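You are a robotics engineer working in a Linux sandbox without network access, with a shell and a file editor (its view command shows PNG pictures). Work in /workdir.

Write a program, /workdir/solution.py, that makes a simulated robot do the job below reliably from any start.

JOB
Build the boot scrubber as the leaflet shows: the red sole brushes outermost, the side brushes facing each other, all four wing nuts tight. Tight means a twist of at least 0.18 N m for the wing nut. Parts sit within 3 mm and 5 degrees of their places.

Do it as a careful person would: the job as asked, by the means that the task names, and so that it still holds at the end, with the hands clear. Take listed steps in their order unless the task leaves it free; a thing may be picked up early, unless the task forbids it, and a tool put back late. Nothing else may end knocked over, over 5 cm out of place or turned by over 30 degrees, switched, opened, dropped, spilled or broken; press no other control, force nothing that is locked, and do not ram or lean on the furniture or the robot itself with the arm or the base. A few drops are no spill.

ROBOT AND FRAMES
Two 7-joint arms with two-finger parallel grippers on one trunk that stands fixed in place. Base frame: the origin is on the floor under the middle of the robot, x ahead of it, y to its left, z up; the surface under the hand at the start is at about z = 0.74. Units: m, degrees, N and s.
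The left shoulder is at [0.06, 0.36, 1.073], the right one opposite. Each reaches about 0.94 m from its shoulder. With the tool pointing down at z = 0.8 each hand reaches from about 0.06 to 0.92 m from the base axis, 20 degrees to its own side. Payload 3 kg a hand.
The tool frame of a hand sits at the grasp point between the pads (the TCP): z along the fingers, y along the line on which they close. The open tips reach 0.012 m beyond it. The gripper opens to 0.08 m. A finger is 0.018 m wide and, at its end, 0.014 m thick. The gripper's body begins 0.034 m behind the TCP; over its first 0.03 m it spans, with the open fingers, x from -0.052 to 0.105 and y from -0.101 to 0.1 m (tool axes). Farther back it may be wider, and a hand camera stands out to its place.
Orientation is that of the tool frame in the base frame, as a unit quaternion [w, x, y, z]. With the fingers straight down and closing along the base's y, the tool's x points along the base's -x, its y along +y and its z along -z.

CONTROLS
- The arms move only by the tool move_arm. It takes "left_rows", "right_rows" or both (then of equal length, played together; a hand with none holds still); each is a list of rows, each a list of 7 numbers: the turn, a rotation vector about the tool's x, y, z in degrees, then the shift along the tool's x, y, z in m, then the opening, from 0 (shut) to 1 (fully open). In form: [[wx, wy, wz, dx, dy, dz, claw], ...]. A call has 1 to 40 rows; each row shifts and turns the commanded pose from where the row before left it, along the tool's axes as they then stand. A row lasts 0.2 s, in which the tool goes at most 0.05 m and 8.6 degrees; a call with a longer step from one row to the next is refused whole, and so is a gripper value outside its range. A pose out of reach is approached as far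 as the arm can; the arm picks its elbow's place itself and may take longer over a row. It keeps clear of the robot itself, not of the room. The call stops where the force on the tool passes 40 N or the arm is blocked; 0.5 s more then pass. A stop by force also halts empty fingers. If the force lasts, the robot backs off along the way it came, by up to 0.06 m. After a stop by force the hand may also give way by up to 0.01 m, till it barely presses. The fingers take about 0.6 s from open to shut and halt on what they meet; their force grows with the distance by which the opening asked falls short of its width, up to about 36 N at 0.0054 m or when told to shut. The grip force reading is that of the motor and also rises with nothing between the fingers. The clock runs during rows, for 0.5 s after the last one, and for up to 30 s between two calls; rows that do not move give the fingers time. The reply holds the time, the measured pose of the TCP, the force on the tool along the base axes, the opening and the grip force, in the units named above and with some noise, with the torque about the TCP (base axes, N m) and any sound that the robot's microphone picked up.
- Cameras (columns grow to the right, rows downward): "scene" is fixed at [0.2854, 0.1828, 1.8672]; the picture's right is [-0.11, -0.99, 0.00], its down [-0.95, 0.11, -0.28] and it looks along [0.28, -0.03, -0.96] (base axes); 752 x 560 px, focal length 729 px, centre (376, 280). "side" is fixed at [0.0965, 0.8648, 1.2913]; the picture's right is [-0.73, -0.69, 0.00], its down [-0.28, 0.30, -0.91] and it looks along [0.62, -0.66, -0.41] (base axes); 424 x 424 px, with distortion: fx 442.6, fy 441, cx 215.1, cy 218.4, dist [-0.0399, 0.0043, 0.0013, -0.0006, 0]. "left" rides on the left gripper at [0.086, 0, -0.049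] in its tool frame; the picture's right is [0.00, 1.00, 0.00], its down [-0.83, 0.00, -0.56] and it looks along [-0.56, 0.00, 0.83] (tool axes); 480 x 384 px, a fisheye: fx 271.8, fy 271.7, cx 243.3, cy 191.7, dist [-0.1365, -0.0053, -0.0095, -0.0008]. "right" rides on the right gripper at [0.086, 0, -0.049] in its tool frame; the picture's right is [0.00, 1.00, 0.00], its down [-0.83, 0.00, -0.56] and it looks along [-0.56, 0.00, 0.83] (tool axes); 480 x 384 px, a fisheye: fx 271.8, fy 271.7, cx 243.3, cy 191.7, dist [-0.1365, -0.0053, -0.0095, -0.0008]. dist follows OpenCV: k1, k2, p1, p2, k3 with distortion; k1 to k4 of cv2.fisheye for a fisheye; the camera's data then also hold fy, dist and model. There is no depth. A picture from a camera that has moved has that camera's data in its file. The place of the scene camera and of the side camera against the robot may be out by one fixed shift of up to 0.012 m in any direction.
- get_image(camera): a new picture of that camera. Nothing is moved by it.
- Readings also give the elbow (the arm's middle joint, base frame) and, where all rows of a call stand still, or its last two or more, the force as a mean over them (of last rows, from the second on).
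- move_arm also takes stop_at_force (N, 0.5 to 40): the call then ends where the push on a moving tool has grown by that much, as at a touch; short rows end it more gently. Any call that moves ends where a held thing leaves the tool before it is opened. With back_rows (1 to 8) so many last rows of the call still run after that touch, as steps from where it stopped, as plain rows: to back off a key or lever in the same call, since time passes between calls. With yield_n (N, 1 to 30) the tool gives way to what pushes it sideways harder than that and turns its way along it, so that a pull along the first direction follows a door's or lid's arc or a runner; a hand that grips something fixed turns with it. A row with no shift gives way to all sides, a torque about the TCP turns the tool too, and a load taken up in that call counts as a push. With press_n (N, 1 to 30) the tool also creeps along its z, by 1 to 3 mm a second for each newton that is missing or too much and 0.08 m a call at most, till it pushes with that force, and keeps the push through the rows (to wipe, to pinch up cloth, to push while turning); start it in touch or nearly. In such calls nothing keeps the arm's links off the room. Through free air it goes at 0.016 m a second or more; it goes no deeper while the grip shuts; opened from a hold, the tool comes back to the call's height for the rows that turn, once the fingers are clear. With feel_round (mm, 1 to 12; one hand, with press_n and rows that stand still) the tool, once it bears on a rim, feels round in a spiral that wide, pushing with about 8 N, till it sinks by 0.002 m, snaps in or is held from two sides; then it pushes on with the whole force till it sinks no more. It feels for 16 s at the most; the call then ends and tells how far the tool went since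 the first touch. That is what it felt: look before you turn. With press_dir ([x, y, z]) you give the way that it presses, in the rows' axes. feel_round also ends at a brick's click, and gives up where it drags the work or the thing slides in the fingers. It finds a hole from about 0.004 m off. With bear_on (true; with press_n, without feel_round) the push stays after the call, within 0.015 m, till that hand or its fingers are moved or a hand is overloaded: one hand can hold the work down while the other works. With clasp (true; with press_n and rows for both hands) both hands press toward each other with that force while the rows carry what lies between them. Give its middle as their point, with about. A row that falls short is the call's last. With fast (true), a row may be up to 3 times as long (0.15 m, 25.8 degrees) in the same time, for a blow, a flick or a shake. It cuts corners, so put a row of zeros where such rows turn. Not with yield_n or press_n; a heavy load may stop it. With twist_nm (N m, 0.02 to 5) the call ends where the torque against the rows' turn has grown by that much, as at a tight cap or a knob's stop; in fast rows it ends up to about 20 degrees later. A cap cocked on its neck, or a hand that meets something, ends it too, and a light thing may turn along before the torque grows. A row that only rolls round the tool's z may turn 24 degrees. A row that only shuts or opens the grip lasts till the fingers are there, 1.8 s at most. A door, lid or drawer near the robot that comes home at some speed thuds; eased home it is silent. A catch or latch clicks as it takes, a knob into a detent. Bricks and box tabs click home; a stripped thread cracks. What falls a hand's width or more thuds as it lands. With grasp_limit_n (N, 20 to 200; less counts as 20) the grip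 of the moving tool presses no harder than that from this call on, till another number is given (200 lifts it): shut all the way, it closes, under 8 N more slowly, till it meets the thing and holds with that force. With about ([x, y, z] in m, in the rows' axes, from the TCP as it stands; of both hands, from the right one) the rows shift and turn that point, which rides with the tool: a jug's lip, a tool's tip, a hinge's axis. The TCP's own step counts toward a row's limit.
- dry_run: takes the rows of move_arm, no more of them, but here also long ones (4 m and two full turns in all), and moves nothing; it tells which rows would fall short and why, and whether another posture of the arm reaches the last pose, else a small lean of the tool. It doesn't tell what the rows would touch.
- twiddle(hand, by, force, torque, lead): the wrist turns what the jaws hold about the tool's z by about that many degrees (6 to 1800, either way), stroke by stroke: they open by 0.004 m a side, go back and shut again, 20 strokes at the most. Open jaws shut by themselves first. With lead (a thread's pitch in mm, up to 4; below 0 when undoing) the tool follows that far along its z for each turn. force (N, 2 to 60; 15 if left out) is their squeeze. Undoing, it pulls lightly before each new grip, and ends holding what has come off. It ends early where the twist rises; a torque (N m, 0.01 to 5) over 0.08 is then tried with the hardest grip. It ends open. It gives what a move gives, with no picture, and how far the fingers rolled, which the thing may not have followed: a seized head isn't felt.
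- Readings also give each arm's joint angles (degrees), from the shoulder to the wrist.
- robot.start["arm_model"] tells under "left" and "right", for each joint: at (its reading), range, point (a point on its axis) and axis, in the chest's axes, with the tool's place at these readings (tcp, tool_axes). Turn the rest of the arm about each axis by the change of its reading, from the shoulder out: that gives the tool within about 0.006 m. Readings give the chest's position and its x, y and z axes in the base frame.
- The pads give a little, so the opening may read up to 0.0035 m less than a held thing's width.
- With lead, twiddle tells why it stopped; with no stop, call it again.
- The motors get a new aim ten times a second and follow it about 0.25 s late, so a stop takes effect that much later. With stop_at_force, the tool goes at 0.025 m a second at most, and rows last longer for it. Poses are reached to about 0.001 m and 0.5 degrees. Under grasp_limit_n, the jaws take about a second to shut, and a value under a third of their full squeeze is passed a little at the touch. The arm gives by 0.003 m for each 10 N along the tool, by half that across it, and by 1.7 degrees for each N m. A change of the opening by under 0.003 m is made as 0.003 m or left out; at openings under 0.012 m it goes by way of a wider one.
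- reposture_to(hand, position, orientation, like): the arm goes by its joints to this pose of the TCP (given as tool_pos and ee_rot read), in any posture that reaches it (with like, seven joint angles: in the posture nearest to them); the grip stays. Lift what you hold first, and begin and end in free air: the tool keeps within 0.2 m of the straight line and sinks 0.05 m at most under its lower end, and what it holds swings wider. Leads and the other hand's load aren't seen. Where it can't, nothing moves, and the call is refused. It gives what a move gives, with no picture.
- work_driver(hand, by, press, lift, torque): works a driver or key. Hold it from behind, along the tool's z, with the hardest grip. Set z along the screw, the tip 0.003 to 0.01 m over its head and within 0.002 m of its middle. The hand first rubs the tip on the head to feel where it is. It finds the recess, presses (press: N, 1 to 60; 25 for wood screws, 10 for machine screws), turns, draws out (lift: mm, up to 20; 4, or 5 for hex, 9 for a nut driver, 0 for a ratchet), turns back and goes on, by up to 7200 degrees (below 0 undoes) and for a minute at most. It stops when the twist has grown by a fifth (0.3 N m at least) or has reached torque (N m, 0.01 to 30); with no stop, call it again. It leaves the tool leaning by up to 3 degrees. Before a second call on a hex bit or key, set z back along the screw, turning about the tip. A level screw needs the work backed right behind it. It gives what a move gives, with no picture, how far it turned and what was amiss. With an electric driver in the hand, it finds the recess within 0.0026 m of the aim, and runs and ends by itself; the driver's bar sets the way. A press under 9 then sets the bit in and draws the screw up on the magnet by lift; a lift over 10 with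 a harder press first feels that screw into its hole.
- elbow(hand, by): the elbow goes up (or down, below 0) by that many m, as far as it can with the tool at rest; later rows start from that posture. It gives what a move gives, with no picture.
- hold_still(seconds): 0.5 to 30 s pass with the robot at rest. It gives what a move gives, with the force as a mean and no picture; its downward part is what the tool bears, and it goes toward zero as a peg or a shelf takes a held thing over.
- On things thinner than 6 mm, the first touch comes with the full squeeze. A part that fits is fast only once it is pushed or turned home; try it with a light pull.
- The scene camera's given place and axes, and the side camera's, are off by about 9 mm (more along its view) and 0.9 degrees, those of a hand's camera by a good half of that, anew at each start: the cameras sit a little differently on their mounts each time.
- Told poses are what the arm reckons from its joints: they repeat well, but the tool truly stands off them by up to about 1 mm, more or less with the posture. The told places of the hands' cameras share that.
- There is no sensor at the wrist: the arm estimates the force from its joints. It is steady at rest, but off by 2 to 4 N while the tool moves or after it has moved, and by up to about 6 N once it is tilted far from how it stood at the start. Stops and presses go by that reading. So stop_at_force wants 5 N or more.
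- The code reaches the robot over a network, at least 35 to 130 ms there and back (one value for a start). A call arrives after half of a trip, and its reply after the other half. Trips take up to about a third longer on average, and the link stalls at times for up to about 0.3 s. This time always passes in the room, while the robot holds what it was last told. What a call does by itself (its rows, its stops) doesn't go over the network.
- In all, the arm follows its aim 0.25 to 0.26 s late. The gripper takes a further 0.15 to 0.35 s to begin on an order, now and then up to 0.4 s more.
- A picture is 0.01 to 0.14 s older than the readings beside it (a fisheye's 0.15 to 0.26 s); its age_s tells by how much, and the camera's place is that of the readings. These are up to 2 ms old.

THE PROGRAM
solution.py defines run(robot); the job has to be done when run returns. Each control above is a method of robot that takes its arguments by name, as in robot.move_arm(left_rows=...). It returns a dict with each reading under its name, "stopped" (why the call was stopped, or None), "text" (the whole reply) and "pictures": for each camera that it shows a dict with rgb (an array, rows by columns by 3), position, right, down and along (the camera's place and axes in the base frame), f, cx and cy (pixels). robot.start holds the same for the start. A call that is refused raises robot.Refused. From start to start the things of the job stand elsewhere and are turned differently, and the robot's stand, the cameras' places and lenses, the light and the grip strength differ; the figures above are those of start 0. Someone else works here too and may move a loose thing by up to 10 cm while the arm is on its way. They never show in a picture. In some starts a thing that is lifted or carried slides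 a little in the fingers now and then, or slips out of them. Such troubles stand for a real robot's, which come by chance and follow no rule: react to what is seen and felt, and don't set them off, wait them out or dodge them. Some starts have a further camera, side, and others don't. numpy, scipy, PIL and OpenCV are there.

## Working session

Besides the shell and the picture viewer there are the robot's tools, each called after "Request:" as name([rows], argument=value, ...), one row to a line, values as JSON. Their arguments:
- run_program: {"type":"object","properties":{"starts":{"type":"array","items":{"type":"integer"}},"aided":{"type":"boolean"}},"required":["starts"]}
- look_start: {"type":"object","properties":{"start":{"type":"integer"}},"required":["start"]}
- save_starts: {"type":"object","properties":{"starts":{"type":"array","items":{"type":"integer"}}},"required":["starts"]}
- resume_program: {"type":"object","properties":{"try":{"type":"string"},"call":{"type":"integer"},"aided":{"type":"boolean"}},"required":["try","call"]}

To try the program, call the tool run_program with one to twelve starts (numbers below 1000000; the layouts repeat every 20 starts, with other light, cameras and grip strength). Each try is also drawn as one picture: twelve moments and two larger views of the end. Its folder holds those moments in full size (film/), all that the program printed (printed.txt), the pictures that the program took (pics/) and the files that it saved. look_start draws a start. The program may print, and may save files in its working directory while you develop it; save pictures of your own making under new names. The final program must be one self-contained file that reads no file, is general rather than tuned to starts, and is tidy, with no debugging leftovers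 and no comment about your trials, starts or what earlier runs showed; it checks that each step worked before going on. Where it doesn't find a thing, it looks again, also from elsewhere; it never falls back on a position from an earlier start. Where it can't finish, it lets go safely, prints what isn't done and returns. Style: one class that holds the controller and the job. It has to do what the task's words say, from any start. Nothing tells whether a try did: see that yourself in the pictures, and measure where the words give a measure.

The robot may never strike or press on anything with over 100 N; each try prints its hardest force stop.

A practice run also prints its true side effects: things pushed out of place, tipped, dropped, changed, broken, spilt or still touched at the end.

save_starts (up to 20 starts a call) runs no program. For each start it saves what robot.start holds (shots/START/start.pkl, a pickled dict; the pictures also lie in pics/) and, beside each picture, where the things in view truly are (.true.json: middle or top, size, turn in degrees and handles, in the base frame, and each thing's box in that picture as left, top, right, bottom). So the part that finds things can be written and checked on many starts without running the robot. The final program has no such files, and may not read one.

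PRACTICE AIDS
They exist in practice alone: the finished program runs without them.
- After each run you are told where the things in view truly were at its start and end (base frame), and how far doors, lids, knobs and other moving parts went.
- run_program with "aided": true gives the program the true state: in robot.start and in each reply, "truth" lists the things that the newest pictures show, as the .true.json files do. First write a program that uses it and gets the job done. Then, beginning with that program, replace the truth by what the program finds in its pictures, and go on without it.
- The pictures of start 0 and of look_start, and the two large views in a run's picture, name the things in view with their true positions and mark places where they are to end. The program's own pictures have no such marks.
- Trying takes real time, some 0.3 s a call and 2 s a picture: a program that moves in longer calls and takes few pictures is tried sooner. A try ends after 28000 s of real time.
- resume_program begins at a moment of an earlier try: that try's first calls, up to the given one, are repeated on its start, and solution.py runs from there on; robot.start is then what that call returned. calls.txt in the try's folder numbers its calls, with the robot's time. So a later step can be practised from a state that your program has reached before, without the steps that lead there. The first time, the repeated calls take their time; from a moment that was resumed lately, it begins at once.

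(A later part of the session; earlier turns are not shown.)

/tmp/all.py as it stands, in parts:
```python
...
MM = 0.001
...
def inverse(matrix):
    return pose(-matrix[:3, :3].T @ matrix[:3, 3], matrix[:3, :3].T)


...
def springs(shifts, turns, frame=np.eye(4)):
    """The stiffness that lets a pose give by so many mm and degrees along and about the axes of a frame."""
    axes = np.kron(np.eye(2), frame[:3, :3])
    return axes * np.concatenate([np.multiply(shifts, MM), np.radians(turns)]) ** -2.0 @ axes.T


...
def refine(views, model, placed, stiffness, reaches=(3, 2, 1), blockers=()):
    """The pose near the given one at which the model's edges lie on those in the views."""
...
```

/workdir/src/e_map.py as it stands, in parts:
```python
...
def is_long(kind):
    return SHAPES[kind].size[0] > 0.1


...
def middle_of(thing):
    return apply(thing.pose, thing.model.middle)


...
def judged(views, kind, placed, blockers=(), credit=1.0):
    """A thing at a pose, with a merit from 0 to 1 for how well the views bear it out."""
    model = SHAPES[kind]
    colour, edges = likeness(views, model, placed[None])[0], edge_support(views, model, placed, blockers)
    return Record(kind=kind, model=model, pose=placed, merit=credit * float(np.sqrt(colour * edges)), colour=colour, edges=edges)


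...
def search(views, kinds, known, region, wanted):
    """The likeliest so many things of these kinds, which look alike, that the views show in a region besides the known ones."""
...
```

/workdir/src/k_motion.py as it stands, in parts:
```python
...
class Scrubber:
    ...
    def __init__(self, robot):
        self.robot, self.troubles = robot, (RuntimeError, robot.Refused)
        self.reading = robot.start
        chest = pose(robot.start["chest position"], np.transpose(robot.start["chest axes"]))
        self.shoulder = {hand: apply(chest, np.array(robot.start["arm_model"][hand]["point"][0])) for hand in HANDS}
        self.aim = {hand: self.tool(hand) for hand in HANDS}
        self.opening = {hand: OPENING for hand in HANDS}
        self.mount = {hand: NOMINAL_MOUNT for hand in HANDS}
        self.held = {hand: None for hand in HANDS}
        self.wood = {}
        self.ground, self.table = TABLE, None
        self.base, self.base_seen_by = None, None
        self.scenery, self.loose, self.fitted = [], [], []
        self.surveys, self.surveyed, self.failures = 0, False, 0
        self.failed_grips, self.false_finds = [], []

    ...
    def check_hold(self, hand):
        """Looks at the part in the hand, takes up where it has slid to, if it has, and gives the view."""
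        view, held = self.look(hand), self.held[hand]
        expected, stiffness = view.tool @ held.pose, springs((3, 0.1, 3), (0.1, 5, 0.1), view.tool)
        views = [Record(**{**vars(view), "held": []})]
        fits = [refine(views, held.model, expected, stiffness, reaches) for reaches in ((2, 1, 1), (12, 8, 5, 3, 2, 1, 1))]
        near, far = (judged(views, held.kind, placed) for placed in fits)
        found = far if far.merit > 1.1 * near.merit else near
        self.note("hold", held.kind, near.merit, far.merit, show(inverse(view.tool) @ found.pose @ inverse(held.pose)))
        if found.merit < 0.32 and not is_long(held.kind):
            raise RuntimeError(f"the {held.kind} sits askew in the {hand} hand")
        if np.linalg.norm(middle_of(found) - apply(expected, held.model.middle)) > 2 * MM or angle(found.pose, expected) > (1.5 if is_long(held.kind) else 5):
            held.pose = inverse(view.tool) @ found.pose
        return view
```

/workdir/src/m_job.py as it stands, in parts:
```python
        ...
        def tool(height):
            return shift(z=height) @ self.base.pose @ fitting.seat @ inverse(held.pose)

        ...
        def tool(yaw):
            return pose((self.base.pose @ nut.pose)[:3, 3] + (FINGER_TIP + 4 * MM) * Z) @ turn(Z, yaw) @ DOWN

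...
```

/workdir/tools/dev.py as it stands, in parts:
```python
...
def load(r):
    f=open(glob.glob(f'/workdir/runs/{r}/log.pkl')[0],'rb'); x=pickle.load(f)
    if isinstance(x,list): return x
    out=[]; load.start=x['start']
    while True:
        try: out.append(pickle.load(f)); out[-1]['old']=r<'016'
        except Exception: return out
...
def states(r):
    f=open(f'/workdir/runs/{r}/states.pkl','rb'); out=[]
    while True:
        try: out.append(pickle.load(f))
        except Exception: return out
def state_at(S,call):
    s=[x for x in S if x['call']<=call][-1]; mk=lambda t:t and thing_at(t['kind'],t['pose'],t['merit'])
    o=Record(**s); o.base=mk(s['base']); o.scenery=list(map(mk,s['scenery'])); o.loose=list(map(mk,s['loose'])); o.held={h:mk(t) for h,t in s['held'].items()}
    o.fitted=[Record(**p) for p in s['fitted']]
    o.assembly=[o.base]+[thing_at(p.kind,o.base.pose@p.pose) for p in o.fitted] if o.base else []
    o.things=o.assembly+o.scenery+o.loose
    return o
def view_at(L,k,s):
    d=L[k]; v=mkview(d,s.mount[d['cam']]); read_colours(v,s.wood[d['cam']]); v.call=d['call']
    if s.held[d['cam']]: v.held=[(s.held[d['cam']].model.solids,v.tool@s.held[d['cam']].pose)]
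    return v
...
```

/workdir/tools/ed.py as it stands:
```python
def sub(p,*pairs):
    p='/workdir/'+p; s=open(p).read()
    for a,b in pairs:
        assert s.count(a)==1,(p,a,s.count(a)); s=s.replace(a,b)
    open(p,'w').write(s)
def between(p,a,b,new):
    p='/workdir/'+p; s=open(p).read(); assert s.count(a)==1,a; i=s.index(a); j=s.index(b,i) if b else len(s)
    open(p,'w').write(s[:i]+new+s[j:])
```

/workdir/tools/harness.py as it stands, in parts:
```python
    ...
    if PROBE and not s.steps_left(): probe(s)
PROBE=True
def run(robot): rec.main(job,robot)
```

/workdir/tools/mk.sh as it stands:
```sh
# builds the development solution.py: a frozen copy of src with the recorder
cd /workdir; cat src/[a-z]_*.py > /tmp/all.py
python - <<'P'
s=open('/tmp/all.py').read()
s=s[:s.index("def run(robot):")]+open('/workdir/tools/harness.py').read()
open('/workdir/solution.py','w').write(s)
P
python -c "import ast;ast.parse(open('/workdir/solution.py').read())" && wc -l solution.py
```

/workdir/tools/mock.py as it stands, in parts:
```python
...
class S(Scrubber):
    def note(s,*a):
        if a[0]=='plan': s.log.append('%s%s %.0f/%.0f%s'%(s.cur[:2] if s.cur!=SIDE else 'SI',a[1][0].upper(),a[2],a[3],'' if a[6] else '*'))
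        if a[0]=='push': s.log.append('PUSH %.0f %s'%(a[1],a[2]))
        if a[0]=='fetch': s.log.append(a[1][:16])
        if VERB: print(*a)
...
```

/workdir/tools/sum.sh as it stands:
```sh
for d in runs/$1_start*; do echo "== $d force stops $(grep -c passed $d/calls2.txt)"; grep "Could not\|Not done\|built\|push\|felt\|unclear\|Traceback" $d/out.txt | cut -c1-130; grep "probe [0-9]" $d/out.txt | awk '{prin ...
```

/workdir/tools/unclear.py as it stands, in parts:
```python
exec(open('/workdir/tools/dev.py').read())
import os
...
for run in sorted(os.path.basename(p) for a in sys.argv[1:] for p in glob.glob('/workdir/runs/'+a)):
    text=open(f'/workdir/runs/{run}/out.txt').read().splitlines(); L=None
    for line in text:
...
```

View /workdir/v/a.png

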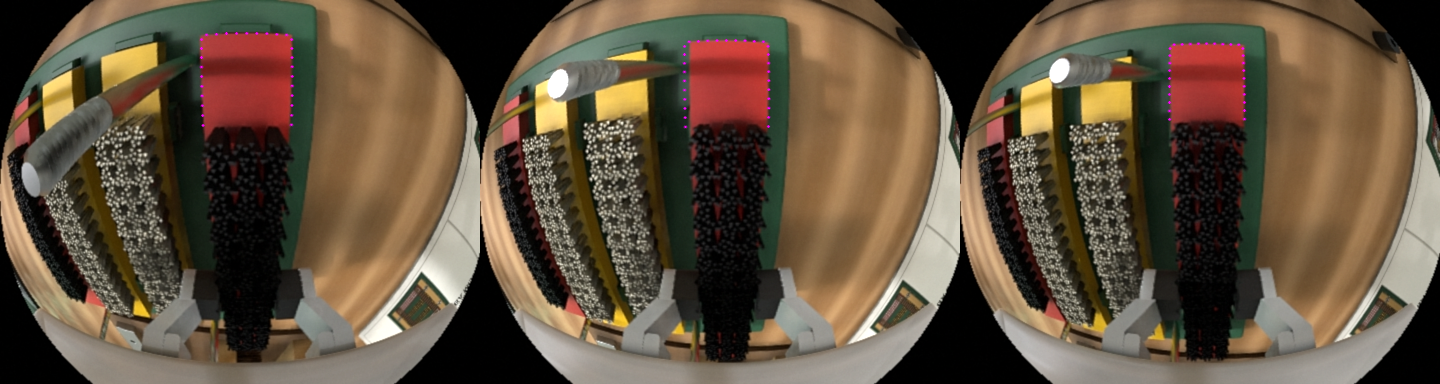

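```bash
cd /workdir && cat > tools/holds.py <<'E'
exec(open('/workdir/tools/dev.py').read())
import os,re
for run in sorted(os.path.basename(p) for a in sys.argv[1:] for p in glob.glob('/workdir/runs/'+a)):
    text=open(f'/workdir/runs/{run}/out.txt').read().splitlines(); L=None
    for i,line in enumerate(text):
        if ' hold ' not in line: continue
        nums=[float(x) for x in re.findall(r'-?\d+\.\d*',line[line.index('['):])]
        kind=re.search(r'hold (\D+) \d',line).group(1)
        if not is_long(kind) or np.linalg.norm(nums[:3])<2 and np.linalg.norm(nums[3:])<1.5: continue
        if L is None: L=load(run); S=states(run)
        p=int(line.split()[2][1:])-1; s=state_at(S,L[p]['call']-1); v=view_at(L,p,s); held=s.held[v.hand]; v.held=[]
        e=v.tool@held.pose; o=[]
        for st in (((3,.1,3),(.1,5,.1)),((3,.1,10),(.1,.05,.1)),((3,.1,10),(.1,5,.1))):
            f=e
            f=refine([v],held.model,e,springs(*st,v.tool),(12,8,5,3,2,1,1)); j=judged([v],kind,f); d=inverse(v.tool)@f@inverse(held.pose)
            o.append('e%.2f x%.1f z%.1f r%.1f'%(j.edges,d[0,3]/MM,d[2,3]/MM,Rotation.from_matrix(d[:3,:3]).as_rotvec(degrees=True)[1]))
        nxt=[l for l in text[i:i+5] if 'lowered' in l]
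        print(run[4:],p,kind[:6],'off %.0f w%.1f'%(middle_of(held)[0]/MM,v.width/MM),' | '.join(o),' '.join(nxt[0].split()[4:5]) if nxt else '')
E
python tools/holds.py '013_*' '015_*' '017_*' '018_*'
```

```text
start17 37 red so off -0 w23.7 e0.60 x1.0 z1.8 r-7.2 | e0.91 x-0.6 z11.7 r-0.0 | e0.89 x-0.3 z9.7 r-1.5 10.886
start17 40 red so off 1 w23.7 e0.50 x-1.3 z1.2 r-3.8 | e0.58 x-2.8 z6.0 r-0.0 | e0.58 x-2.6 z5.2 r-0.6 8.732
start17 43 red so off -1 w23.7 e0.54 x7.3 z4.4 r-5.5 | e0.74 x4.4 z12.9 r0.0 | e0.74 x4.3 z13.1 r0.2 13.294
start17 208 clamp  off -0 w23.5 e0.73 x0.9 z5.7 r-0.9 | e0.59 x0.8 z5.1 r-0.0 | e0.73 x0.9 z5.7 r-0.8 29.332
start17 271 side b off 0 w51.3 e0.80 x-1.0 z1.8 r-0.1 | e0.80 x-1.0 z1.9 r-0.0 | e0.80 x-1.0 z1.8 r-0.1 0.061
start3 51 yellow off -42 w31.1 e0.53 x-1.6 z2.7 r0.1 | e0.52 x-1.7 z2.8 r-0.0 | e0.53 x-1.6 z2.8 r0.2 
start3 53 yellow off -62 w25.5 e0.67 x-6.1 z-0.9 r-1.4 | e0.61 x-5.5 z-0.2 r0.0 | e0.69 x-5.5 z-2.5 r-3.9 
start4 32 yellow off -14 w25.1 e0.90 x0.6 z1.5 r1.5 | e0.86 x0.7 z-0.2 r0.0 | e0.91 x0.6 z2.0 r1.9 4.675
start5 25 yellow off -0 w25.4 e0.96 x-1.5 z0.2 r1.8 | e0.94 x-1.4 z-2.3 r0.0 | e0.96 x-1.5 z0.4 r1.9 3.278
start5 31 red so off -28 w25.2 e0.90 x-0.0 z-1.2 r-1.5 | e0.83 x-0.0 z0.3 r-0.0 | e0.89 x0.0 z-1.4 r-1.6 2.541
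start5 45 clamp  off 1 w23.1 e0.73 x-0.6 z3.1 r-0.5 | e0.71 x-0.7 z3.5 r-0.0 | e0.73 x-0.6 z3.1 r-0.5 30.416
start6 21 yellow off 1 w25.9 e0.94 x-0.5 z2.5 r-4.0 | e0.84 x-0.0 z8.0 r-0.0 | e0.94 x-0.3 z4.0 r-2.9 4.911
start6 27 yellow off -0 w25.6 e0.52 x-3.2 z-1.9 r4.4 | e0.44 x-1.3 z-7.7 r0.0 | e0.52 x-2.8 z-3.6 r3.2 3.527
start7 25 yellow off 0 w25.5 e0.45 x-0.8 z1.3 r1.9 | e0.48 x-0.7 z-1.7 r0.0 | e0.41 x-1.0 z5.0 r4.4 3.083
start8 27 yellow off -41 w31.3 e0.40 x-1.3 z2.6 r-1.1 | e0.39 x-1.1 z2.1 r-0.0 | e0.40 x-1.3 z2.7 r-1.1 
start8 29 yellow off -63 w25.4 e0.56 x-2.3 z1.4 r-1.1 | e0.56 x-2.4 z1.8 r-0.0 | e0.56 x-2.3 z1.4 r-1.1 
start1 41 red so off -29 w25.3 e0.87 x0.2 z1.0 r-1.5 | e0.81 x-0.0 z2.5 r-0.0 | e0.87 x0.2 z1.0 r-1.5 2.901
start19 49 clamp  off 1 w23.5 e0.69 x-0.0 z3.4 r-0.3 | e0.66 x-0.1 z3.7 r-0.0 | e0.69 x-0.0 z3.5 r-0.3 29.649
start19 126 side b off -62 w51.5 e0.67 x-0.5 z3.3 r-0.5 | e0.66 x-0.4 z3.2 r0.0 | e0.67 x-0.5 z3.4 r-0.5 
start6 21 yellow off 0 w25.6 e0.94 x-0.1 z1.2 r-2.1 | e0.90 x-0.0 z4.1 r-0.0 | e0.94 x-0.1 z1.8 r-1.7 1.017
start8 29 yellow off -42 w31.3 e0.44 x-1.1 z2.4 r-1.0 | e0.50 x-0.9 z2.0 r-0.0 | e0.44 x-1.1 z2.5 r-1.0 
start8 31 yellow off -62 w25.4 e0.57 x-1.8 z0.9 r-0.9 | e0.56 x-1.9 z1.2 r-0.0 | e0.57 x-1.8 z0.8 r-0.9 
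start9 47 clamp  off -1 w23.4 e0.31 x-0.6 z2.2 r1.4 | e0.27 x-1.1 z3.9 r0.0 | e0.28 x-0.7 z2.7 r1.0 
start9 69 clamp  off 0 w23.4 e0.25 x0.6 z2.6 r1.2 | e0.27 x0.2 z4.1 r0.0 | e0.25 x0.4 z3.1 r0.8 
start9 91 clamp  off 0 w23.4 e0.38 x1.2 z1.1 r2.1 | e0.26 x0.5 z4.2 r0.0 | e0.24 x0.7 z3.2 r0.8 
start100 27 yellow off -42 w31.4 e0.35 x-2.3 z4.6 r0.5 | e0.34 x-2.5 z5.1 r0.0 | e0.35 x-2.4 z4.8 r0.5 
start102 64 clamp  off -0 w23.2 e0.61 x-0.1 z3.0 r-0.6 | e0.54 x-0.2 z2.5 r0.0 | e0.61 x-0.1 z3.0 r-0.6 60.431
start105 40 yellow off -1 w25.4 e0.96 x-0.2 z0.7 r1.6 | e0.93 x-0.1 z-1.5 r0.0 | e0.96 x-0.2 z1.0 r1.7 5.095
start105 67 red so off -42 w31.0 e0.65 x-1.0 z1.8 r3.3 | e0.59 x-0.6 z-0.1 r0.0 | e0.64 x-1.1 z1.9 r3.4 
start110 44 red so off -0 w25.0 e0.89 x-0.2 z1.1 r-1.8 | e0.90 x-0.4 z3.8 r0.0 | e0.89 x-0.3 z3.1 r-0.4 4.367
start111 27 yellow off -14 w25.7 e0.93 x0.5 z-0.3 r-1.6 | e0.83 x0.4 z1.5 r-0.0 | e0.93 x0.6 z-0.6 r-1.9 4.08
start109 21 yellow off 0 w25.5 e0.96 x0.2 z1.0 r-1.6 | e0.92 x0.0 z3.3 r-0.0 | e0.96 x0.1 z1.7 r-1.2 0.421
start114 21 yellow off 0 w25.6 e0.53 x-0.1 z-0.2 r-1.9 | e0.48 x-0.2 z2.8 r-0.0 | e0.54 x-0.1 z-0.2 r-1.9 1.18
start114 47 clamp  off -0 w23.4 e0.69 x-0.0 z2.1 r-0.6 | e0.71 x0.0 z2.1 r-0.0 | e0.69 x-0.0 z2.1 r-0.6 30.858
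start114 90 side b off 1 w51.3 e0.79 x-0.6 z2.0 r0.1 | e0.79 x-0.6 z2.0 r0.0 | e0.79 x-0.6 z2.1 r0.1 -0.214
start114 96 side b off 1 w51.1 e0.75 x-0.3 z2.1 r-0.6 | e0.70 x-0.1 z2.2 r-0.0 | e0.75 x-0.3 z2.1 r-0.6 29.11
start116 23 yellow off 0 w25.2 e0.88 x0.4 z1.4 r-4.6 | e0.73 x0.1 z7.2 r0.0 | e0.87 x0.2 z4.6 r-2.1 3.831
start116 41 red so off -0 w23.3 e0.78 x1.1 z2.6 r-7.6 | e0.90 x-0.4 z13.1 r-0.0 | e0.90 x-0.1 z9.8 r-2.5 11.663
start116 44 red so off 1 w23.3 e0.53 x-1.3 z1.0 r-3.2 | e0.56 x-2.5 z5.8 r-0.0 | e0.56 x-2.2 z4.4 r-0.9 13.589
start116 47 red so off -1 w23.1 e0.76 x2.1 z2.5 r-6.5 | e0.86 x-1.4 z10.8 r-0.0 | e0.86 x-0.2 z7.9 r-2.5 13.421
start116 63 red so off 0 w25.0 e0.93 x-0.1 z1.4 r-2.1 | e0.93 x-0.4 z4.3 r-0.0 | e0.93 x-0.3 z2.8 r-1.1 4.709
start117 25 yellow off 0 w25.1 e0.41 x0.4 z1.9 r-6.0 | e0.33 x-0.0 z9.7 r-0.0 | e0.41 x-0.1 z3.2 r-4.8 4.2
```

```bash
cd /workdir && python - <<'E'
exec(open('/workdir/tools/ed.py').read())
sub('src/k_motion.py',("springs((3, 0.1, 3), (0.1, 5, 0.1), view.tool)","springs((3, 0.1, 10), (0.1, 5, 0.1), view.tool)"))
E
sed -i 's/^PROBE=True/PROBE=False/' tools/harness.py; bash tools/mk.sh
```

```text
1870 solution.py
```

Request:
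run_program(starts=[121,126,128,133,139,137,136,159])

```text
start 121: the program ran to its end; ended at 2189 s after 882 calls; force stops 0; side effects: none; picture: runs/019_start121/film.png
truly, at the start (base frame, m): scrubber base middle [0.772, -0.095, 0.795], turned 169.0 degrees; stiff sole brush middle [0.785, 0.28, 0.765], turned -95.0 degrees; soft sole brush middle [0.552, 0.174, 0.761], turned 21.0 degrees; soft sole brush middle [0.839, 0.224, 0.765], turned 94.0 degrees; stiff sole brush middle [0.712, 0.237, 0.765], turned -90.0 degrees; clamp bar middle [0.634, -0.335, 0.754], turned 0.0 degrees; side brush middle [0.762, -0.335, 0.767], turned 0.0 degrees; clamp bar middle [0.69, -0.335, 0.754], turned 0.0 degrees; side brush middle [0.848, -0.335, 0.767], turned 0.0 degrees; spacer middle [0.576, 0.091, 0.751], turned -129.0 degrees; spacer middle [0.666, 0.082, 0.76], turned -110.0 degrees; spacer middle [0.808, 0.044, 0.749], turned -170.0 degrees; spacer middle [0.899, 0.17, 0.749], turned 84.0 degrees; wing nut middle [0.669, -0.516, 0.747], turned 110.0 degrees; wing nut middle [0.717, -0.47, 0.758], turned -90.0 degrees; wing nut middle [0.762, -0.468, 0.756], turned 110.0 degrees
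truly, at the end (base frame, m): scrubber base middle [0.577, -0.098, 0.795], turned 168.0 degrees; stiff sole brush middle [0.59, -0.03, 0.77], turned -12.0 degrees; soft sole brush middle [0.572, -0.12, 0.77], turned -11.0 degrees; soft sole brush middle [0.581, -0.076, 0.77], turned 168.0 degrees; stiff sole brush middle [0.563, -0.166, 0.77], turned -12.0 degrees; clamp bar middle [0.494, -0.081, 0.773], turned -12.0 degrees; side brush middle [0.507, -0.083, 0.818], turned -11.0 degrees; clamp bar middle [0.66, -0.115, 0.773], turned -12.0 degrees; side brush middle [0.647, -0.112, 0.818], turned 169.0 degrees; spacer middle [0.503, -0.036, 0.789], turned -150.0 degrees; spacer middle [0.485, -0.126, 0.789], turned -127.0 degrees; spacer middle [0.651, -0.16, 0.789], turned 146.0 degrees; spacer middle [0.669, -0.069, 0.789], turned -76.0 degrees; wing nut middle [0.669, -0.07, 0.845], turned -174.0 degrees; wing nut middle [0.484, -0.126, 0.845], turned -144.0 degrees; wing nut middle [0.503, -0.036, 0.845], turned -67.0 degrees

start 126: the program ran to its end; ended at 2285 s after 947 calls; force stops 0; side effects: none; picture: runs/019_start126/film.png
truly, at the start (base frame, m): scrubber base middle [0.684, 0.061, 0.795], turned -89.0 degrees; stiff sole brush middle [0.73, 0.39, 0.765], turned -89.0 degrees; soft sole brush middle [0.558, 0.364, 0.764], turned -51.0 degrees; soft sole brush middle [0.839, 0.435, 0.764], turned -118.0 degrees; stiff sole brush middle [0.664, 0.389, 0.765], turned -89.0 degrees; clamp bar middle [0.58, -0.18, 0.754], turned 1.0 degrees; side brush middle [0.708, -0.178, 0.767], turned 1.0 degrees; clamp bar middle [0.636, -0.179, 0.754], turned 1.0 degrees; side brush middle [0.794, -0.177, 0.767], turned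 1.0 degrees; spacer middle [0.545, 0.251, 0.749], turned -82.0 degrees; spacer middle [0.715, 0.263, 0.76], turned 130.0 degrees; spacer middle [0.741, 0.193, 0.749], turned 6.0 degrees; spacer middle [0.854, 0.251, 0.749], turned -89.0 degrees; wing nut middle [0.833, -0.304, 0.756], turned 26.0 degrees; wing nut middle [0.671, -0.3, 0.756], turned -153.0 degrees; wing nut middle [0.738, -0.293, 0.756], turned 5.0 degrees
truly, at the end (base frame, m): scrubber base middle [0.611, 0.062, 0.795], turned -89.0 degrees; stiff sole brush middle [0.541, 0.061, 0.77], turned -89.0 degrees; soft sole brush middle [0.587, 0.062, 0.77], turned -89.0 degrees; soft sole brush middle [0.633, 0.062, 0.77], turned 91.0 degrees; stiff sole brush middle [0.679, 0.064, 0.77], turned -89.0 degrees; clamp bar middle [0.61, 0.146, 0.773], turned -89.0 degrees; side brush middle [0.61, 0.134, 0.818], turned -89.0 degrees; clamp bar middle [0.612, -0.023, 0.773], turned -89.0 degrees; side brush middle [0.611, -0.009, 0.818], turned 91.0 degrees; spacer middle [0.565, -0.024, 0.789], turned 84.0 degrees; spacer middle [0.564, 0.146, 0.789], turned 107.0 degrees; spacer middle [0.655, 0.148, 0.788], turned 6.0 degrees; spacer middle [0.658, -0.022, 0.788], turned -128.0 degrees; wing nut middle [0.658, -0.022, 0.845], turned -171.0 degrees; wing nut middle [0.566, -0.024, 0.845], turned -61.0 degrees; wing nut middle [0.655, 0.148, 0.845], turned -175.0 degrees

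start 128: the program ran to its end; ended at 1981 s after 785 calls; force stops 0; side effects: none; picture: runs/019_start128/film.png
truly, at the start (base frame, m): scrubber base middle [0.675, -0.035, 0.795], turned -90.0 degrees; stiff sole brush middle [0.737, 0.343, 0.765], turned 93.0 degrees; soft sole brush middle [0.516, 0.165, 0.753], turned -89.0 degrees; soft sole brush middle [0.827, 0.348, 0.765], turned 110.0 degrees; stiff sole brush middle [0.662, 0.287, 0.765], turned -90.0 degrees; clamp bar middle [0.584, -0.285, 0.754], turned 0.0 degrees; side brush middle [0.712, -0.285, 0.767], turned 0.0 degrees; clamp bar middle [0.64, -0.285, 0.754], turned 0.0 degrees; side brush middle [0.851, -0.317, 0.766], turned -112.0 degrees; spacer middle [0.491, 0.142, 0.751], turned 90.0 degrees; spacer middle [0.629, 0.159, 0.76], turned -180.0 degrees; spacer middle [0.664, 0.106, 0.751], turned -123.0 degrees; spacer middle [0.827, 0.216, 0.76], turned -49.0 degrees; wing nut middle [0.854, -0.45, 0.747], turned 8.0 degrees; wing nut middle [0.667, -0.42, 0.758], turned -90.0 degrees; wing nut middle [0.709, -0.419, 0.756], turned -65.0 degrees
truly, at the end (base frame, m): scrubber base middle [0.617, -0.054, 0.795], turned -89.0 degrees; stiff sole brush middle [0.687, -0.052, 0.77], turned 91.0 degrees; soft sole brush middle [0.64, -0.054, 0.77], turned -89.0 degrees; soft sole brush middle [0.594, -0.054, 0.77], turned 91.0 degrees; stiff sole brush middle [0.549, -0.054, 0.77], turned -89.0 degrees; clamp bar middle [0.616, 0.031, 0.773], turned -89.0 degrees; side brush middle [0.617, 0.017, 0.818], turned -89.0 degrees; clamp bar middle [0.618, -0.139, 0.773], turned -89.0 degrees; side brush middle [0.619, -0.126, 0.818], turned 91.0 degrees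; spacer middle [0.662, 0.032, 0.789], turned 85.0 degrees; spacer middle [0.57, 0.03, 0.789], turned 170.0 degrees; spacer middle [0.572, -0.139, 0.789], turned -152.0 degrees; spacer middle [0.664, -0.138, 0.789], turned -66.0 degrees; wing nut middle [0.573, -0.139, 0.845], turned -161.0 degrees; wing nut middle [0.662, 0.032, 0.845], turned -2.0 degrees; wing nut middle [0.665, -0.138, 0.845], turned -83.0 degrees

start 133: the program ran to its end; ended at 1767 s after 715 calls; force stops 0; side effects: none; picture: runs/019_start133/film.png
truly, at the start (base frame, m): scrubber base middle [0.627, 0.006, 0.795], turned -94.0 degrees; stiff sole brush middle [0.678, 0.337, 0.765], turned -90.0 degrees; soft sole brush middle [0.499, 0.355, 0.764], turned 124.0 degrees; soft sole brush middle [0.752, 0.389, 0.765], turned 93.0 degrees; stiff sole brush middle [0.612, 0.337, 0.765], turned -90.0 degrees; clamp bar middle [0.534, -0.235, 0.754], turned 0.0 degrees; side brush middle [0.662, -0.235, 0.767], turned 0.0 degrees; clamp bar middle [0.59, -0.235, 0.754], turned 0.0 degrees; side brush middle [0.748, -0.235, 0.767], turned 0.0 degrees; spacer middle [0.554, 0.242, 0.76], turned -7.0 degrees; spacer middle [0.57, 0.156, 0.751], turned -32.0 degrees; spacer middle [0.696, 0.17, 0.76], turned -165.0 degrees; spacer middle [0.766, 0.19, 0.76], turned -146.0 degrees; wing nut middle [0.798, -0.151, 0.747], turned -95.0 degrees; wing nut middle [0.617, -0.37, 0.758], turned -90.0 degrees; wing nut middle [0.683, -0.37, 0.758], turned -90.0 degrees
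truly, at the end (base frame, m): scrubber base middle [0.626, 0.004, 0.795], turned -94.0 degrees; stiff sole brush middle [0.695, 0.0, 0.77], turned -93.0 degrees; soft sole brush middle [0.649, 0.003, 0.77], turned 86.0 degrees; soft sole brush middle [0.603, 0.006, 0.77], turned 86.0 degrees; stiff sole brush middle [0.557, 0.009, 0.77], turned -94.0 degrees; clamp bar middle [0.632, 0.089, 0.773], turned -94.0 degrees; side brush middle [0.63, 0.076, 0.818], turned -94.0 degrees; clamp bar middle [0.62, -0.081, 0.773], turned -94.0 degrees; side brush middle [0.621, -0.068, 0.818], turned 86.0 degrees; spacer middle [0.585, 0.092, 0.789], turned -31.0 degrees; spacer middle [0.666, -0.083, 0.789], turned 6.0 degrees; spacer middle [0.574, -0.077, 0.788], turned -143.0 degrees; spacer middle [0.678, 0.086, 0.789], turned -166.0 degrees; wing nut middle [0.667, -0.084, 0.845], turned -34.0 degrees; wing nut middle [0.678, 0.086, 0.845], turned -114.0 degrees; wing nut middle [0.586, 0.092, 0.845], turned -144.0 degrees

start 139: the program ran to its end; ended at 2255 s after 889 calls; force stops 0; side effects: none; picture: runs/019_start139/film.png
truly, at the start (base frame, m): scrubber base middle [0.671, -0.051, 0.795], turned -91.0 degrees; stiff sole brush middle [0.728, 0.287, 0.765], turned -90.0 degrees; soft sole brush middle [0.494, 0.187, 0.756], turned -91.0 degrees; soft sole brush middle [0.793, 0.332, 0.765], turned 78.0 degrees; stiff sole brush middle [0.662, 0.287, 0.765], turned -90.0 degrees; clamp bar middle [0.584, -0.285, 0.754], turned 0.0 degrees; side brush middle [0.712, -0.285, 0.767], turned 0.0 degrees; clamp bar middle [0.64, -0.285, 0.754], turned 0.0 degrees; side brush middle [0.798, -0.285, 0.767], turned 0.0 degrees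; spacer middle [0.612, 0.281, 0.76], turned -67.0 degrees; spacer middle [0.63, 0.156, 0.76], turned 59.0 degrees; spacer middle [0.65, 0.096, 0.749], turned 3.0 degrees; spacer middle [0.794, 0.147, 0.76], turned -90.0 degrees; wing nut middle [0.601, -0.42, 0.758], turned -90.0 degrees; wing nut middle [0.638, -0.409, 0.756], turned 37.0 degrees; wing nut middle [0.76, -0.409, 0.756], turned -137.0 degrees
truly, at the end (base frame, m): scrubber base middle [0.614, -0.053, 0.795], turned -91.0 degrees; stiff sole brush middle [0.545, -0.051, 0.77], turned -91.0 degrees; soft sole brush middle [0.591, -0.052, 0.77], turned -91.0 degrees; soft sole brush middle [0.636, -0.053, 0.77], turned 89.0 degrees; stiff sole brush middle [0.683, -0.053, 0.77], turned -91.0 degrees; clamp bar middle [0.616, 0.032, 0.773], turned -91.0 degrees; side brush middle [0.615, 0.019, 0.818], turned -91.0 degrees; clamp bar middle [0.613, -0.138, 0.773], turned -91.0 degrees; side brush middle [0.613, -0.125, 0.818], turned 89.0 degrees; spacer middle [0.662, 0.032, 0.789], turned -87.0 degrees; spacer middle [0.569, 0.033, 0.789], turned 51.0 degrees; spacer middle [0.659, -0.138, 0.789], turned -3.0 degrees; spacer middle [0.567, -0.137, 0.789], turned -109.0 degrees; wing nut middle [0.569, 0.033, 0.845], turned -174.0 degrees; wing nut middle [0.567, -0.137, 0.845], turned 151.0 degrees; wing nut middle [0.661, 0.032, 0.845], turned -71.0 degrees

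start 137: the program ran to its end; ended at 1808 s after 746 calls; force stops 0; side effects: none; picture: runs/019_start137/film.png
truly, at the start (base frame, m): scrubber base middle [0.625, -0.035, 0.795], turned -90.0 degrees; stiff sole brush middle [0.673, 0.271, 0.765], turned -89.0 degrees; soft sole brush middle [0.471, 0.255, 0.762], turned 45.0 degrees; soft sole brush middle [0.739, 0.272, 0.765], turned -89.0 degrees; stiff sole brush middle [0.585, 0.327, 0.765], turned -89.0 degrees; clamp bar middle [0.534, -0.285, 0.754], turned 0.0 degrees; side brush middle [0.662, -0.285, 0.767], turned 0.0 degrees; clamp bar middle [0.59, -0.285, 0.754], turned 0.0 degrees; side brush middle [0.734, -0.284, 0.767], turned -3.0 degrees; spacer middle [0.556, 0.154, 0.76], turned 173.0 degrees; spacer middle [0.685, 0.106, 0.76], turned 111.0 degrees; spacer middle [0.6, 0.126, 0.76], turned -63.0 degrees; spacer middle [0.794, 0.266, 0.749], turned -81.0 degrees; wing nut middle [0.584, -0.445, 0.756], turned 144.0 degrees; wing nut middle [0.635, -0.423, 0.756], turned 157.0 degrees; wing nut middle [0.69, -0.405, 0.756], turned 110.0 degrees
truly, at the end (base frame, m): scrubber base middle [0.624, -0.036, 0.795], turned -90.0 degrees; stiff sole brush middle [0.554, -0.036, 0.77], turned -90.0 degrees; soft sole brush middle [0.601, -0.037, 0.77], turned -90.0 degrees; soft sole brush middle [0.646, -0.036, 0.77], turned -90.0 degrees; stiff sole brush middle [0.693, -0.036, 0.77], turned -90.0 degrees; clamp bar middle [0.624, 0.048, 0.773], turned -90.0 degrees; side brush middle [0.624, -0.108, 0.818], turned 90.0 degrees; clamp bar middle [0.624, -0.122, 0.773], turned -90.0 degrees; side brush middle [0.624, 0.036, 0.818], turned -90.0 degrees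; spacer middle [0.578, 0.049, 0.789], turned 170.0 degrees; spacer middle [0.577, -0.121, 0.789], turned 141.0 degrees; spacer middle [0.67, 0.049, 0.788], turned -42.0 degrees; spacer middle [0.67, -0.121, 0.788], turned -84.0 degrees; wing nut middle [0.578, 0.049, 0.845], turned -76.0 degrees; wing nut middle [0.67, 0.049, 0.845], turned 180.0 degrees; wing nut middle [0.578, -0.121, 0.845], turned -92.0 degrees

start 136: the program ran to its end; ended at 1987 s after 805 calls; force stops 0; side effects: none; picture: runs/019_start136/film.png
truly, at the start (base frame, m): scrubber base middle [0.619, -0.081, 0.795], turned -84.0 degrees; stiff sole brush middle [0.678, 0.237, 0.765], turned -90.0 degrees; soft sole brush middle [0.446, 0.216, 0.761], turned 7.0 degrees; soft sole brush middle [0.792, 0.279, 0.763], turned -58.0 degrees; stiff sole brush middle [0.612, 0.237, 0.765], turned -90.0 degrees; clamp bar middle [0.534, -0.335, 0.754], turned 0.0 degrees; side brush middle [0.662, -0.335, 0.767], turned 0.0 degrees; clamp bar middle [0.59, -0.335, 0.754], turned 0.0 degrees; side brush middle [0.748, -0.335, 0.767], turned 0.0 degrees; spacer middle [0.448, 0.275, 0.751], turned -152.0 degrees; spacer middle [0.645, 0.099, 0.76], turned -48.0 degrees; spacer middle [0.703, 0.105, 0.76], turned 129.0 degrees; spacer middle [0.758, 0.075, 0.76], turned 115.0 degrees; wing nut middle [0.556, -0.515, 0.748], turned -31.0 degrees; wing nut middle [0.629, -0.461, 0.756], turned -88.0 degrees; wing nut middle [0.683, -0.47, 0.758], turned -90.0 degrees
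truly, at the end (base frame, m): scrubber base middle [0.581, -0.085, 0.795], turned -84.0 degrees; stiff sole brush middle [0.649, -0.077, 0.77], turned -84.0 degrees; soft sole brush middle [0.557, -0.087, 0.77], turned -84.0 degrees; soft sole brush middle [0.603, -0.082, 0.77], turned -84.0 degrees; stiff sole brush middle [0.512, -0.092, 0.77], turned -84.0 degrees; clamp bar middle [0.571, 0.0, 0.773], turned -85.0 degrees; side brush middle [0.572, -0.014, 0.818], turned -84.0 degrees; clamp bar middle [0.589, -0.17, 0.773], turned -84.0 degrees; side brush middle [0.588, -0.156, 0.818], turned 96.0 degrees; spacer middle [0.525, -0.005, 0.789], turned -167.0 degrees; spacer middle [0.543, -0.174, 0.789], turned -55.0 degrees; spacer middle [0.635, -0.164, 0.789], turned 91.0 degrees; spacer middle [0.617, 0.004, 0.789], turned 119.0 degrees; wing nut middle [0.617, 0.005, 0.845], turned -95.0 degrees; wing nut middle [0.635, -0.164, 0.845], turned -145.0 degrees; wing nut middle [0.526, -0.005, 0.845], turned 33.0 degrees

start 159: the program ran to its end; ended at 1955 s after 776 calls; force stops 0; side effects: none; picture: runs/019_start159/film.png
truly, at the start (base frame, m): scrubber base middle [0.671, -0.051, 0.795], turned -91.0 degrees; stiff sole brush middle [0.728, 0.287, 0.765], turned -90.0 degrees; soft sole brush middle [0.494, 0.187, 0.756], turned -91.0 degrees; soft sole brush middle [0.793, 0.332, 0.765], turned 78.0 degrees; stiff sole brush middle [0.662, 0.287, 0.765], turned -90.0 degrees; clamp bar middle [0.584, -0.285, 0.754], turned 0.0 degrees; side brush middle [0.712, -0.285, 0.767], turned 0.0 degrees; clamp bar middle [0.64, -0.285, 0.754], turned 0.0 degrees; side brush middle [0.798, -0.285, 0.767], turned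 0.0 degrees; spacer middle [0.612, 0.281, 0.76], turned -67.0 degrees; spacer middle [0.63, 0.156, 0.76], turned 59.0 degrees; spacer middle [0.65, 0.096, 0.749], turned 3.0 degrees; spacer middle [0.794, 0.147, 0.76], turned -90.0 degrees; wing nut middle [0.601, -0.42, 0.758], turned -90.0 degrees; wing nut middle [0.638, -0.409, 0.756], turned 37.0 degrees; wing nut middle [0.76, -0.409, 0.756], turned -137.0 degrees
truly, at the end (base frame, m): scrubber base middle [0.617, -0.054, 0.795], turned -91.0 degrees; stiff sole brush middle [0.548, -0.052, 0.77], turned -91.0 degrees; soft sole brush middle [0.594, -0.054, 0.77], turned -92.0 degrees; soft sole brush middle [0.639, -0.054, 0.77], turned 89.0 degrees; stiff sole brush middle [0.685, -0.055, 0.77], turned -92.0 degrees; clamp bar middle [0.619, 0.031, 0.773], turned -91.0 degrees; side brush middle [0.619, 0.017, 0.818], turned -91.0 degrees; clamp bar middle [0.614, -0.139, 0.773], turned -92.0 degrees; side brush middle [0.614, -0.126, 0.818], turned 89.0 degrees; spacer middle [0.666, 0.03, 0.789], turned -97.0 degrees; spacer middle [0.569, -0.138, 0.789], turned 54.0 degrees; spacer middle [0.661, -0.14, 0.788], turned -6.0 degrees; spacer middle [0.573, 0.031, 0.789], turned -111.0 degrees; wing nut middle [0.573, 0.032, 0.845], turned -171.0 degrees; wing nut middle [0.569, -0.138, 0.845], turned -91.0 degrees; wing nut middle [0.665, 0.03, 0.845], turned -69.0 degrees
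```

```bash
cd /workdir; bash tools/sum.sh 019 | grep -v "^$"
```

```text
== runs/019_start121 force stops 0
Could not fit a spacer: the spacer has moved.
Could not fit a spacer: the left arm cannot take the spacer that way.
The boot scrubber is built.
== runs/019_start126 force stops 0
Could not fit a spacer: the spacer slipped out of the left hand.
Could not fit a spacer: the left arm cannot take the spacer that way.
Could not fit a wing nut: the wing nut slipped out of the right hand.
The boot scrubber is built.
== runs/019_start128 force stops 0
739 c396 p110 felt -0.785 [-11.4  -0.8  49.2][ 0.7 -1.4 -0.4]
The boot scrubber is built.
== runs/019_start133 force stops 0
1296 c570 p123 push 22.05 [0. 1. 0.]
1324 c578 p125 unclear 0.476 [ 812.2 -133.3  747.4][-87.6 -24.3  24.3]
The boot scrubber is built.
== runs/019_start136 force stops 0
Could not fit a red sole brush: the red sole brush has moved.
981 c472 p127 unclear 0.48 [ 558.8 -509.7  755.1][133.8 -37.2 -14.3]
1651 c709 p162 felt 6.476 [2.5 0.6 8.3][ 0.3 -0.3  0.1]
The boot scrubber is built.
== runs/019_start137 force stops 0
1324 c601 p132 push 2.838 [-0.7 -0.7  0. ]
1432 c650 p142 felt 5.923 [1.3 0.1 8.3][ 0.2  0.2 -0. ]
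The boot scrubber is built.
== runs/019_start139 force stops 0
1497 c640 p138 unclear 0.364 [ 850.7 -409.2  743.4][ 28.3  -4.8 -54.2]
Could not fit a wing nut: the right arm cannot take the wing nut that way.
1592 c681 p152 unclear 0.384 [ 851.2 -410.   743.4][ 28.   -5.8 -56.4]
Could not tighten a wing nut: the right arm fell short of its aim (out of reach).
The boot scrubber is built.
== runs/019_start159 force stops 0
1396 c633 p138 unclear 0.367 [ 851.9 -414.1  743.2][ 16.3 -21.9 -64.4]
The boot scrubber is built.
```

```bash
cd /workdir && awk '$1>1590 && $1<2050 || /Could not tighten/' runs/019_start139/out.txt | grep -v "sight" | cut -c1-150; grep -n -B7 -A6 "out of reach" runs/019_start139/calls2.txt | grep -v dry_run | cut -c1-330 | tail -16
```

```text
1592 c681 p152 unclear 0.384 [ 851.2 -410.   743.4][ 28.   -5.8 -56.4]
1607 c685 p154 inspect wing nut 0.482 [ 847.3 -413.7  752.8][-115.3   59.5  -28.9] moved 10.196
1607 c685 p154 plan right 77.377 19.279 [ 7.4 -3.1  5.6][  15.6  -57.4 -123.2] 0.029 None
1629 c688 p155 last look 0.511 [-0.  0. -0.][-0.  -0.   0.1]
1660 c703 p157 base right [-0.4 -0.2  0. ][-0.  0.  0.] 0.618
1672 c710 p159 inspect wing nut 0.552 [ 664.6 -276.5  756.2][ 47.6 -84.4 -63. ] moved 8.067
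1672 c710 p159 plan right 49.124 3.2 [ 2.  -9.5  8.8][-89.6   9.4   9.4] 0.035 None
1678 c713 p160 last look 0.602 [-0.   0.1  0. ][ 0.  -0.  -0.2]
1700 c725 p162 base right [ 0.2 -0.  -0. ][-0.  0.  0.] 0.615
1708 c729 p164 inspect wing nut 0.695 [ 644.  -284.9  756.1][ 22.4 115.2 115.2] moved 8.166
1708 c729 p164 plan right 44.61 4.4 [ 7.9  0.  14.1][-86.6 -86.6  56.2] 0.05 None
1714 c732 p165 last look 0.698 [-0.1 -0.2 -0. ][-0.   0.  -0.1]
1737 c744 p167 base right [-0.1  0.1 -0. ][-0.  0.  0.] 0.621
1744 c748 p169 inspect wing nut 0.678 [ 654.  -287.4  748.7][   0.    -0.  -151.1] moved 8.412
1744 c748 p169 plan right 3.772 1.0 [ 0.   0.  15.1][180.   0.  -0.] 0.031 (np.float64(2.650249008839037), 0.004, 0.025)
1748 c751 p170 last look 0.697 [-0.1  0.   0. ][-0.  -0.  -0.1]
1758 c756 p171 hold wing nut 0.693 0.693 [ 1.1 -0.  -0.3][-0.  -0.1 -0. ]
1758 c756 p171 hover 0.615 [ 0.5  0.1 -0. ][-0.  -0.  -0.1]
1762 c758 p171 lowered 5.084 rim 14.0 fall 4.0
1762 c758 p171 let go at 5.084
1773 c764 p173 base right [-0.4 -0.1 -0. ][-0.  0.  0.] 0.602
1773 c764 p173 ====== wing nut 16 cpu 160
1900 c807 p173 twiddle None 720.0 5
1984 c810 p173 twiddle None 329.0 10
Could not tighten a wing nut: the right arm fell short of its aim (out of reach).
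2033 c838 p181 survey ba65 le64 ma66 ma58 cpu 165
2042 c842 p183 base right [ 0.2  0.1 -0. ][-0.  -0.  -0.2] 0.587
805-805 1855.8 move_arm r 1  [0.6599, -0.1371, 0.8515] w 0.0455 0.1 F [-2.5, 1.9, 0.2] T [0.12, -0.13, -0.14]  
806-806 1858.4 move_arm r 10  [0.6599, -0.1369, 0.8517] w 0.0455 0.0 F [-0.9, 1.4, -0.5] T [0.13, -0.04, -0.04]  
807-807 1900.4 twiddle r 0 {'hand': 'right', 'by': 720, 'lead': 1.0, 'torque': 0.35} [0.6596, -0.1372, 0.8508] w 0.023 0.2 F [-1.4, 2.4, -1.0] T [-0.06, 0.01, 0.02]  {'fingers rolled': 720.0, 'strokes': 5}
808-808 1901.5 move_arm r 1  [0.6596, -0.1372, 0.8508] w 0.0461 0.1 F [-1.4, 2.3, -1.0] T [-0.05, -0.02, 0.01]  
809-809 1904.3 move_arm r 11  [0.659, -0.1372, 0.8514] w 0.0461 0.0 F [-3.1, 2.6, -0.9] T [0.06, -0.11, 0.07]  
810-810 1984.2 twiddle r 0 {'hand': 'right', 'by': 720, 'lead': 1.0, 'torque': 0.35} [0.6587, -0.138, 0.8522] w 0.0437 0.2 F [-1.9, 3.2, -1.3] T [-0.13, -0.18, 0.07]  {'fingers rolled': 329.0, 'strokes': 10}
811-811 1985.5 move_arm r 1  [0.6587, -0.138, 0.8522] w 0.0468 0.0 F [-1.8, 3.2, -1.2] T [-0.13, -0.2, 0.05]  
812:812 1988.1 move_arm r 11  [0.6587, -0.1379, 0.852] w 0.0468 0.0 F [-2.3, 2.2, -0.6] T [-0.01, -0.18, -0.06]  {'right hand out of reach, approached as far as the arm can': 'row 2 (row 2: joint 7 at its end (1 is at the shoulder); short by 0.001 m and 21.0 degrees)'}
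813-813 1988.9 move_arm l 1  [0.3304, 0.5001, 1.0501] w 0.0799 0.0 F [-0.5, -0.4, 0.0] T [-0.08, -0.08, -0.17]  
814-814 1989.9 move_arm l 2 {'stop_at_force': 20} [0.3304, 0.5003, 1.0551] w 0.0799 0.1 F [-0.9, -0.6, -0.7] T [-0.07, -0.13, -0.18]  
815-815 1991.6 move_arm r 1  [0.6587, -0.1381, 0.852] w 0.0527 0.1 F [-2.3, 2.2, -0.6] T [0.0, -0.2, -0.08]  
816-816 1996.2 move_arm r 20 {'stop_at_force': 20} [0.6583, -0.1379, 0.9105] w 0.0527 0.1 F [-0.7, 2.9, -1.7] T [0.03, 0.1, -0.03]  
818-818 2003.6 move_arm r 30 {'stop_at_force': 20} [0.658, -0.1392, 1.0008] w 0.0527 0.1 F [-1.0, 1.9, -2.1] T [0.04, -0.01, -0.08]  
```

```bash
cd /workdir && awk '$1>2030' runs/019_start139/out.txt | cut -c1-170; grep -h twiddle runs/01[789]_*/calls2.txt | awk '{w=""; for(i=1;i<=NF;i++) if($i=="w") w=$(i+1); print (w>0.03?"wide":"narrow"), ($0 ~ /asked for/ ? "tight" : ($0 ~ /rose|twist/ ? "other" : "none"))}' | sort | uniq -c; grep -h twiddle runs/01[789]_*/out.txt | cut -d' ' -f5- | sed 's/[0-9.]* [0-9]*$//' | sort | uniq -c
```

```text
Could not fit a wing nut: the right arm cannot take the wing nut that way.
Could not tighten a wing nut: the right arm fell short of its aim (out of reach).
2033 c838 p181 survey ba65 le64 ma66 ma58 cpu 165
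2042 c842 p183 base right [ 0.2  0.1 -0. ][-0.  -0.  -0.2] 0.587
2059 c845 p183 twiddle the twist at the wrist rose to the torque asked for 2.0 2
2068 c851 p185 base right [-0.   0.3  0. ][-0. -0. -0.] 0.572
2068 c851 p185 sight wing nut (0.65, '[0. 0. 0.][0. 0. 0.]') (0.6, '[ 0.1 -0.1  0. ][0.  0.  7.4]')
2099 c854 p185 twiddle the twist at the wrist rose to the torque asked for 98.0 4
2108 c860 p187 base right [0.4 0.1 0. ][-0.  -0.   0.1] 0.562
2108 c860 p187 sight wing nut (0.55, '[0. 0. 0.][0. 0. 0.]') (0.54, '[-0.1 -0.1 -0. ][ 0.  -0.  -0.2]')
2162 c863 p187 twiddle the twist at the wrist rose to the torque asked for 202.0 6
2171 c869 p189 base right [-0.1  0.3  0. ][-0. -0.  0.] 0.593
2171 c869 p189 sight wing nut (0.54, '[0. 0. 0.][0. 0. 0.]') (0.53, '[0.2 0.8 0. ][-0.   0.   6.8]')
2201 c872 p189 twiddle the twist at the wrist rose to the torque asked for 97.0 4
2212 c878 p191 base right [-0.3  0.   0. ][-0.  -0.  -0.1] 0.554
2212 c878 p191 sight wing nut (0.64, '[0. 0. 0.][0. 0. 0.]') (0.47, '[-0.3  0.  -0. ][ -0.    0.  -18.3]')
2241 c881 p191 twiddle the twist at the wrist rose to the torque asked for 97.0 4
2251 c887 p193 base right [ 0.1 -0.1 -0. ][-0. -0.  0.] 0.538
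2251 c887 p193 sight wing nut (0.66, '[0. 0. 0.][0. 0. 0.]') (0.6, '[ 0.1 -0.2 -0.8][-0.3  0.1 -0.1]')
The boot scrubber is built.
real 2831 s, cpu 168 s, calls 889, pics 193
     35 narrow none
    127 narrow tight
     51 wide none
     65 wide tight
     49 None 
      1 it turns too hard, or the strokes slip, at about 0.14 N m 
      1 it turns too hard, or the strokes slip, at about 0.15 N m 
      2 it turns too hard, or the strokes slip, at about 0.16 N m 
      2 it turns too hard, or the strokes slip, at about 0.17 N m 
      3 it turns too hard, or the strokes slip, at about 0.18 N m 
      4 it turns too hard, or the strokes slip, at about 0.19 N m 
      3 it turns too hard, or the strokes slip, at about 0.20 N m 
      1 it turns too hard, or the strokes slip, at about 0.21 N m 
      1 it turns too hard, or the strokes slip, at about 0.22 N m 
      3 it turns too hard, or the strokes slip, at about 0.23 N m 
      3 it turns too hard, or the strokes slip, at about 0.24 N m 
      2 it turns too hard, or the strokes slip, at about 0.25 N m 
      1 it turns too hard, or the strokes slip, at about 0.27 N m 
      1 it turns too hard, or the strokes slip, at about 0.28 N m 
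      2 it turns too hard, or the strokes slip, at about 0.31 N m 
      1 it turns too hard, or the strokes slip, at about 0.32 N m 
      3 it turns too hard, or the strokes slip, at about 0.33 N m 
      3 the grip shut on nothing 
    192 the twist at the wrist rose to the torque asked for 
```

```bash
cd /workdir && python - <<'E'
exec(open('/workdir/tools/ed.py').read())
sub('src/k_motion.py',("""self.robot, self.troubles = robot, (RuntimeError, robot.Refused)""","""self.robot, self.troubles = robot, (RuntimeError, ValueError, cv2.error, robot.Refused)"""))
E
cat > tools/final.sh <<'E'
cd /workdir; cat src/[a-z]_*.py | grep -v '^ *self\.note(' | grep -v '^ *before = self.tool(hand)$' > solution.py
python - <<'P'
import ast,re,collections
s=open('/workdir/solution.py').read(); t=ast.parse(s)
words=collections.Counter(re.findall(r'[A-Za-z_]\w*',s))
names=[n.name for n in ast.walk(t) if isinstance(n,(ast.FunctionDef,ast.ClassDef))]+[n.id for n in ast.walk(t) if isinstance(n,ast.Name) and isinstance(n.ctx,ast.Store)]+[n.attr for n in ast.walk(t) if isinstance(n,ast.Attribute) and isinstance(n.ctx,ast.Store)]
print('used once:',sorted({n for n in names if words[n]==1}))
for f in ast.walk(t):
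    if isinstance(f,ast.FunctionDef):
        st={n.id for n in ast.walk(f) if isinstance(n,ast.Name) and isinstance(n.ctx,ast.Store)}|{a.arg for a in f.args.args}
        ld={n.id for n in ast.walk(f) if isinstance(n,ast.Name) and isinstance(n.ctx,ast.Load)}
        if st-ld-{'_'}: print('unused in',f.name,st-ld-{'_'})
print(len(s.splitlines()),'lines; longest',max(map(len,s.splitlines())),'; over 140:',sum(len(l)>140 for l in s.splitlines()),'; over 120:',sum(len(l)>120 for l in s.splitlines()))
print([l for l in s.splitlines() if re.search(r'\bshow\(|note\(|open\(|truth|pickle|print\(',l)])
P
E
bash tools/final.sh; python -m pyflakes solution.py 2>&1 | head; python -m black --version 2>&1 | head -1; grep -n "#" solution.py | grep -v -- "-----"
```

```text
used once: ['__init__', 'run']
1810 lines; longest 158 ; over 140: 12 ; over 120: 100
['                print(f"Could not {self.steps_left()[0][0]}: {trouble}.")', '        print(f"Not done: {\', \'.join(undone)}." if undone else "The boot scrubber is built.")']
python3.13: No module named pyflakes
python3.13: No module named black
244:THREAD, PITCH = 5 * MM, 1 * MM  # how far a wing nut runs freely on its stud, and how far in a turn
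280:# The leaflet's steps in their order: where each kind of part sits on the base.
464:# Middle and spread of red against green, blue against green and brightness, as logarithms relative to the table's wood.
558:    mirrors = (channels == CHANNEL["steel"]) & ~around  # steel shows its own colour only where it faces up
875:# Pairs of a choice and its cost: clearance around the hand, how deep on the pads a part sits, and how much wider
876:# than the part the fingers open (all in mm).
```

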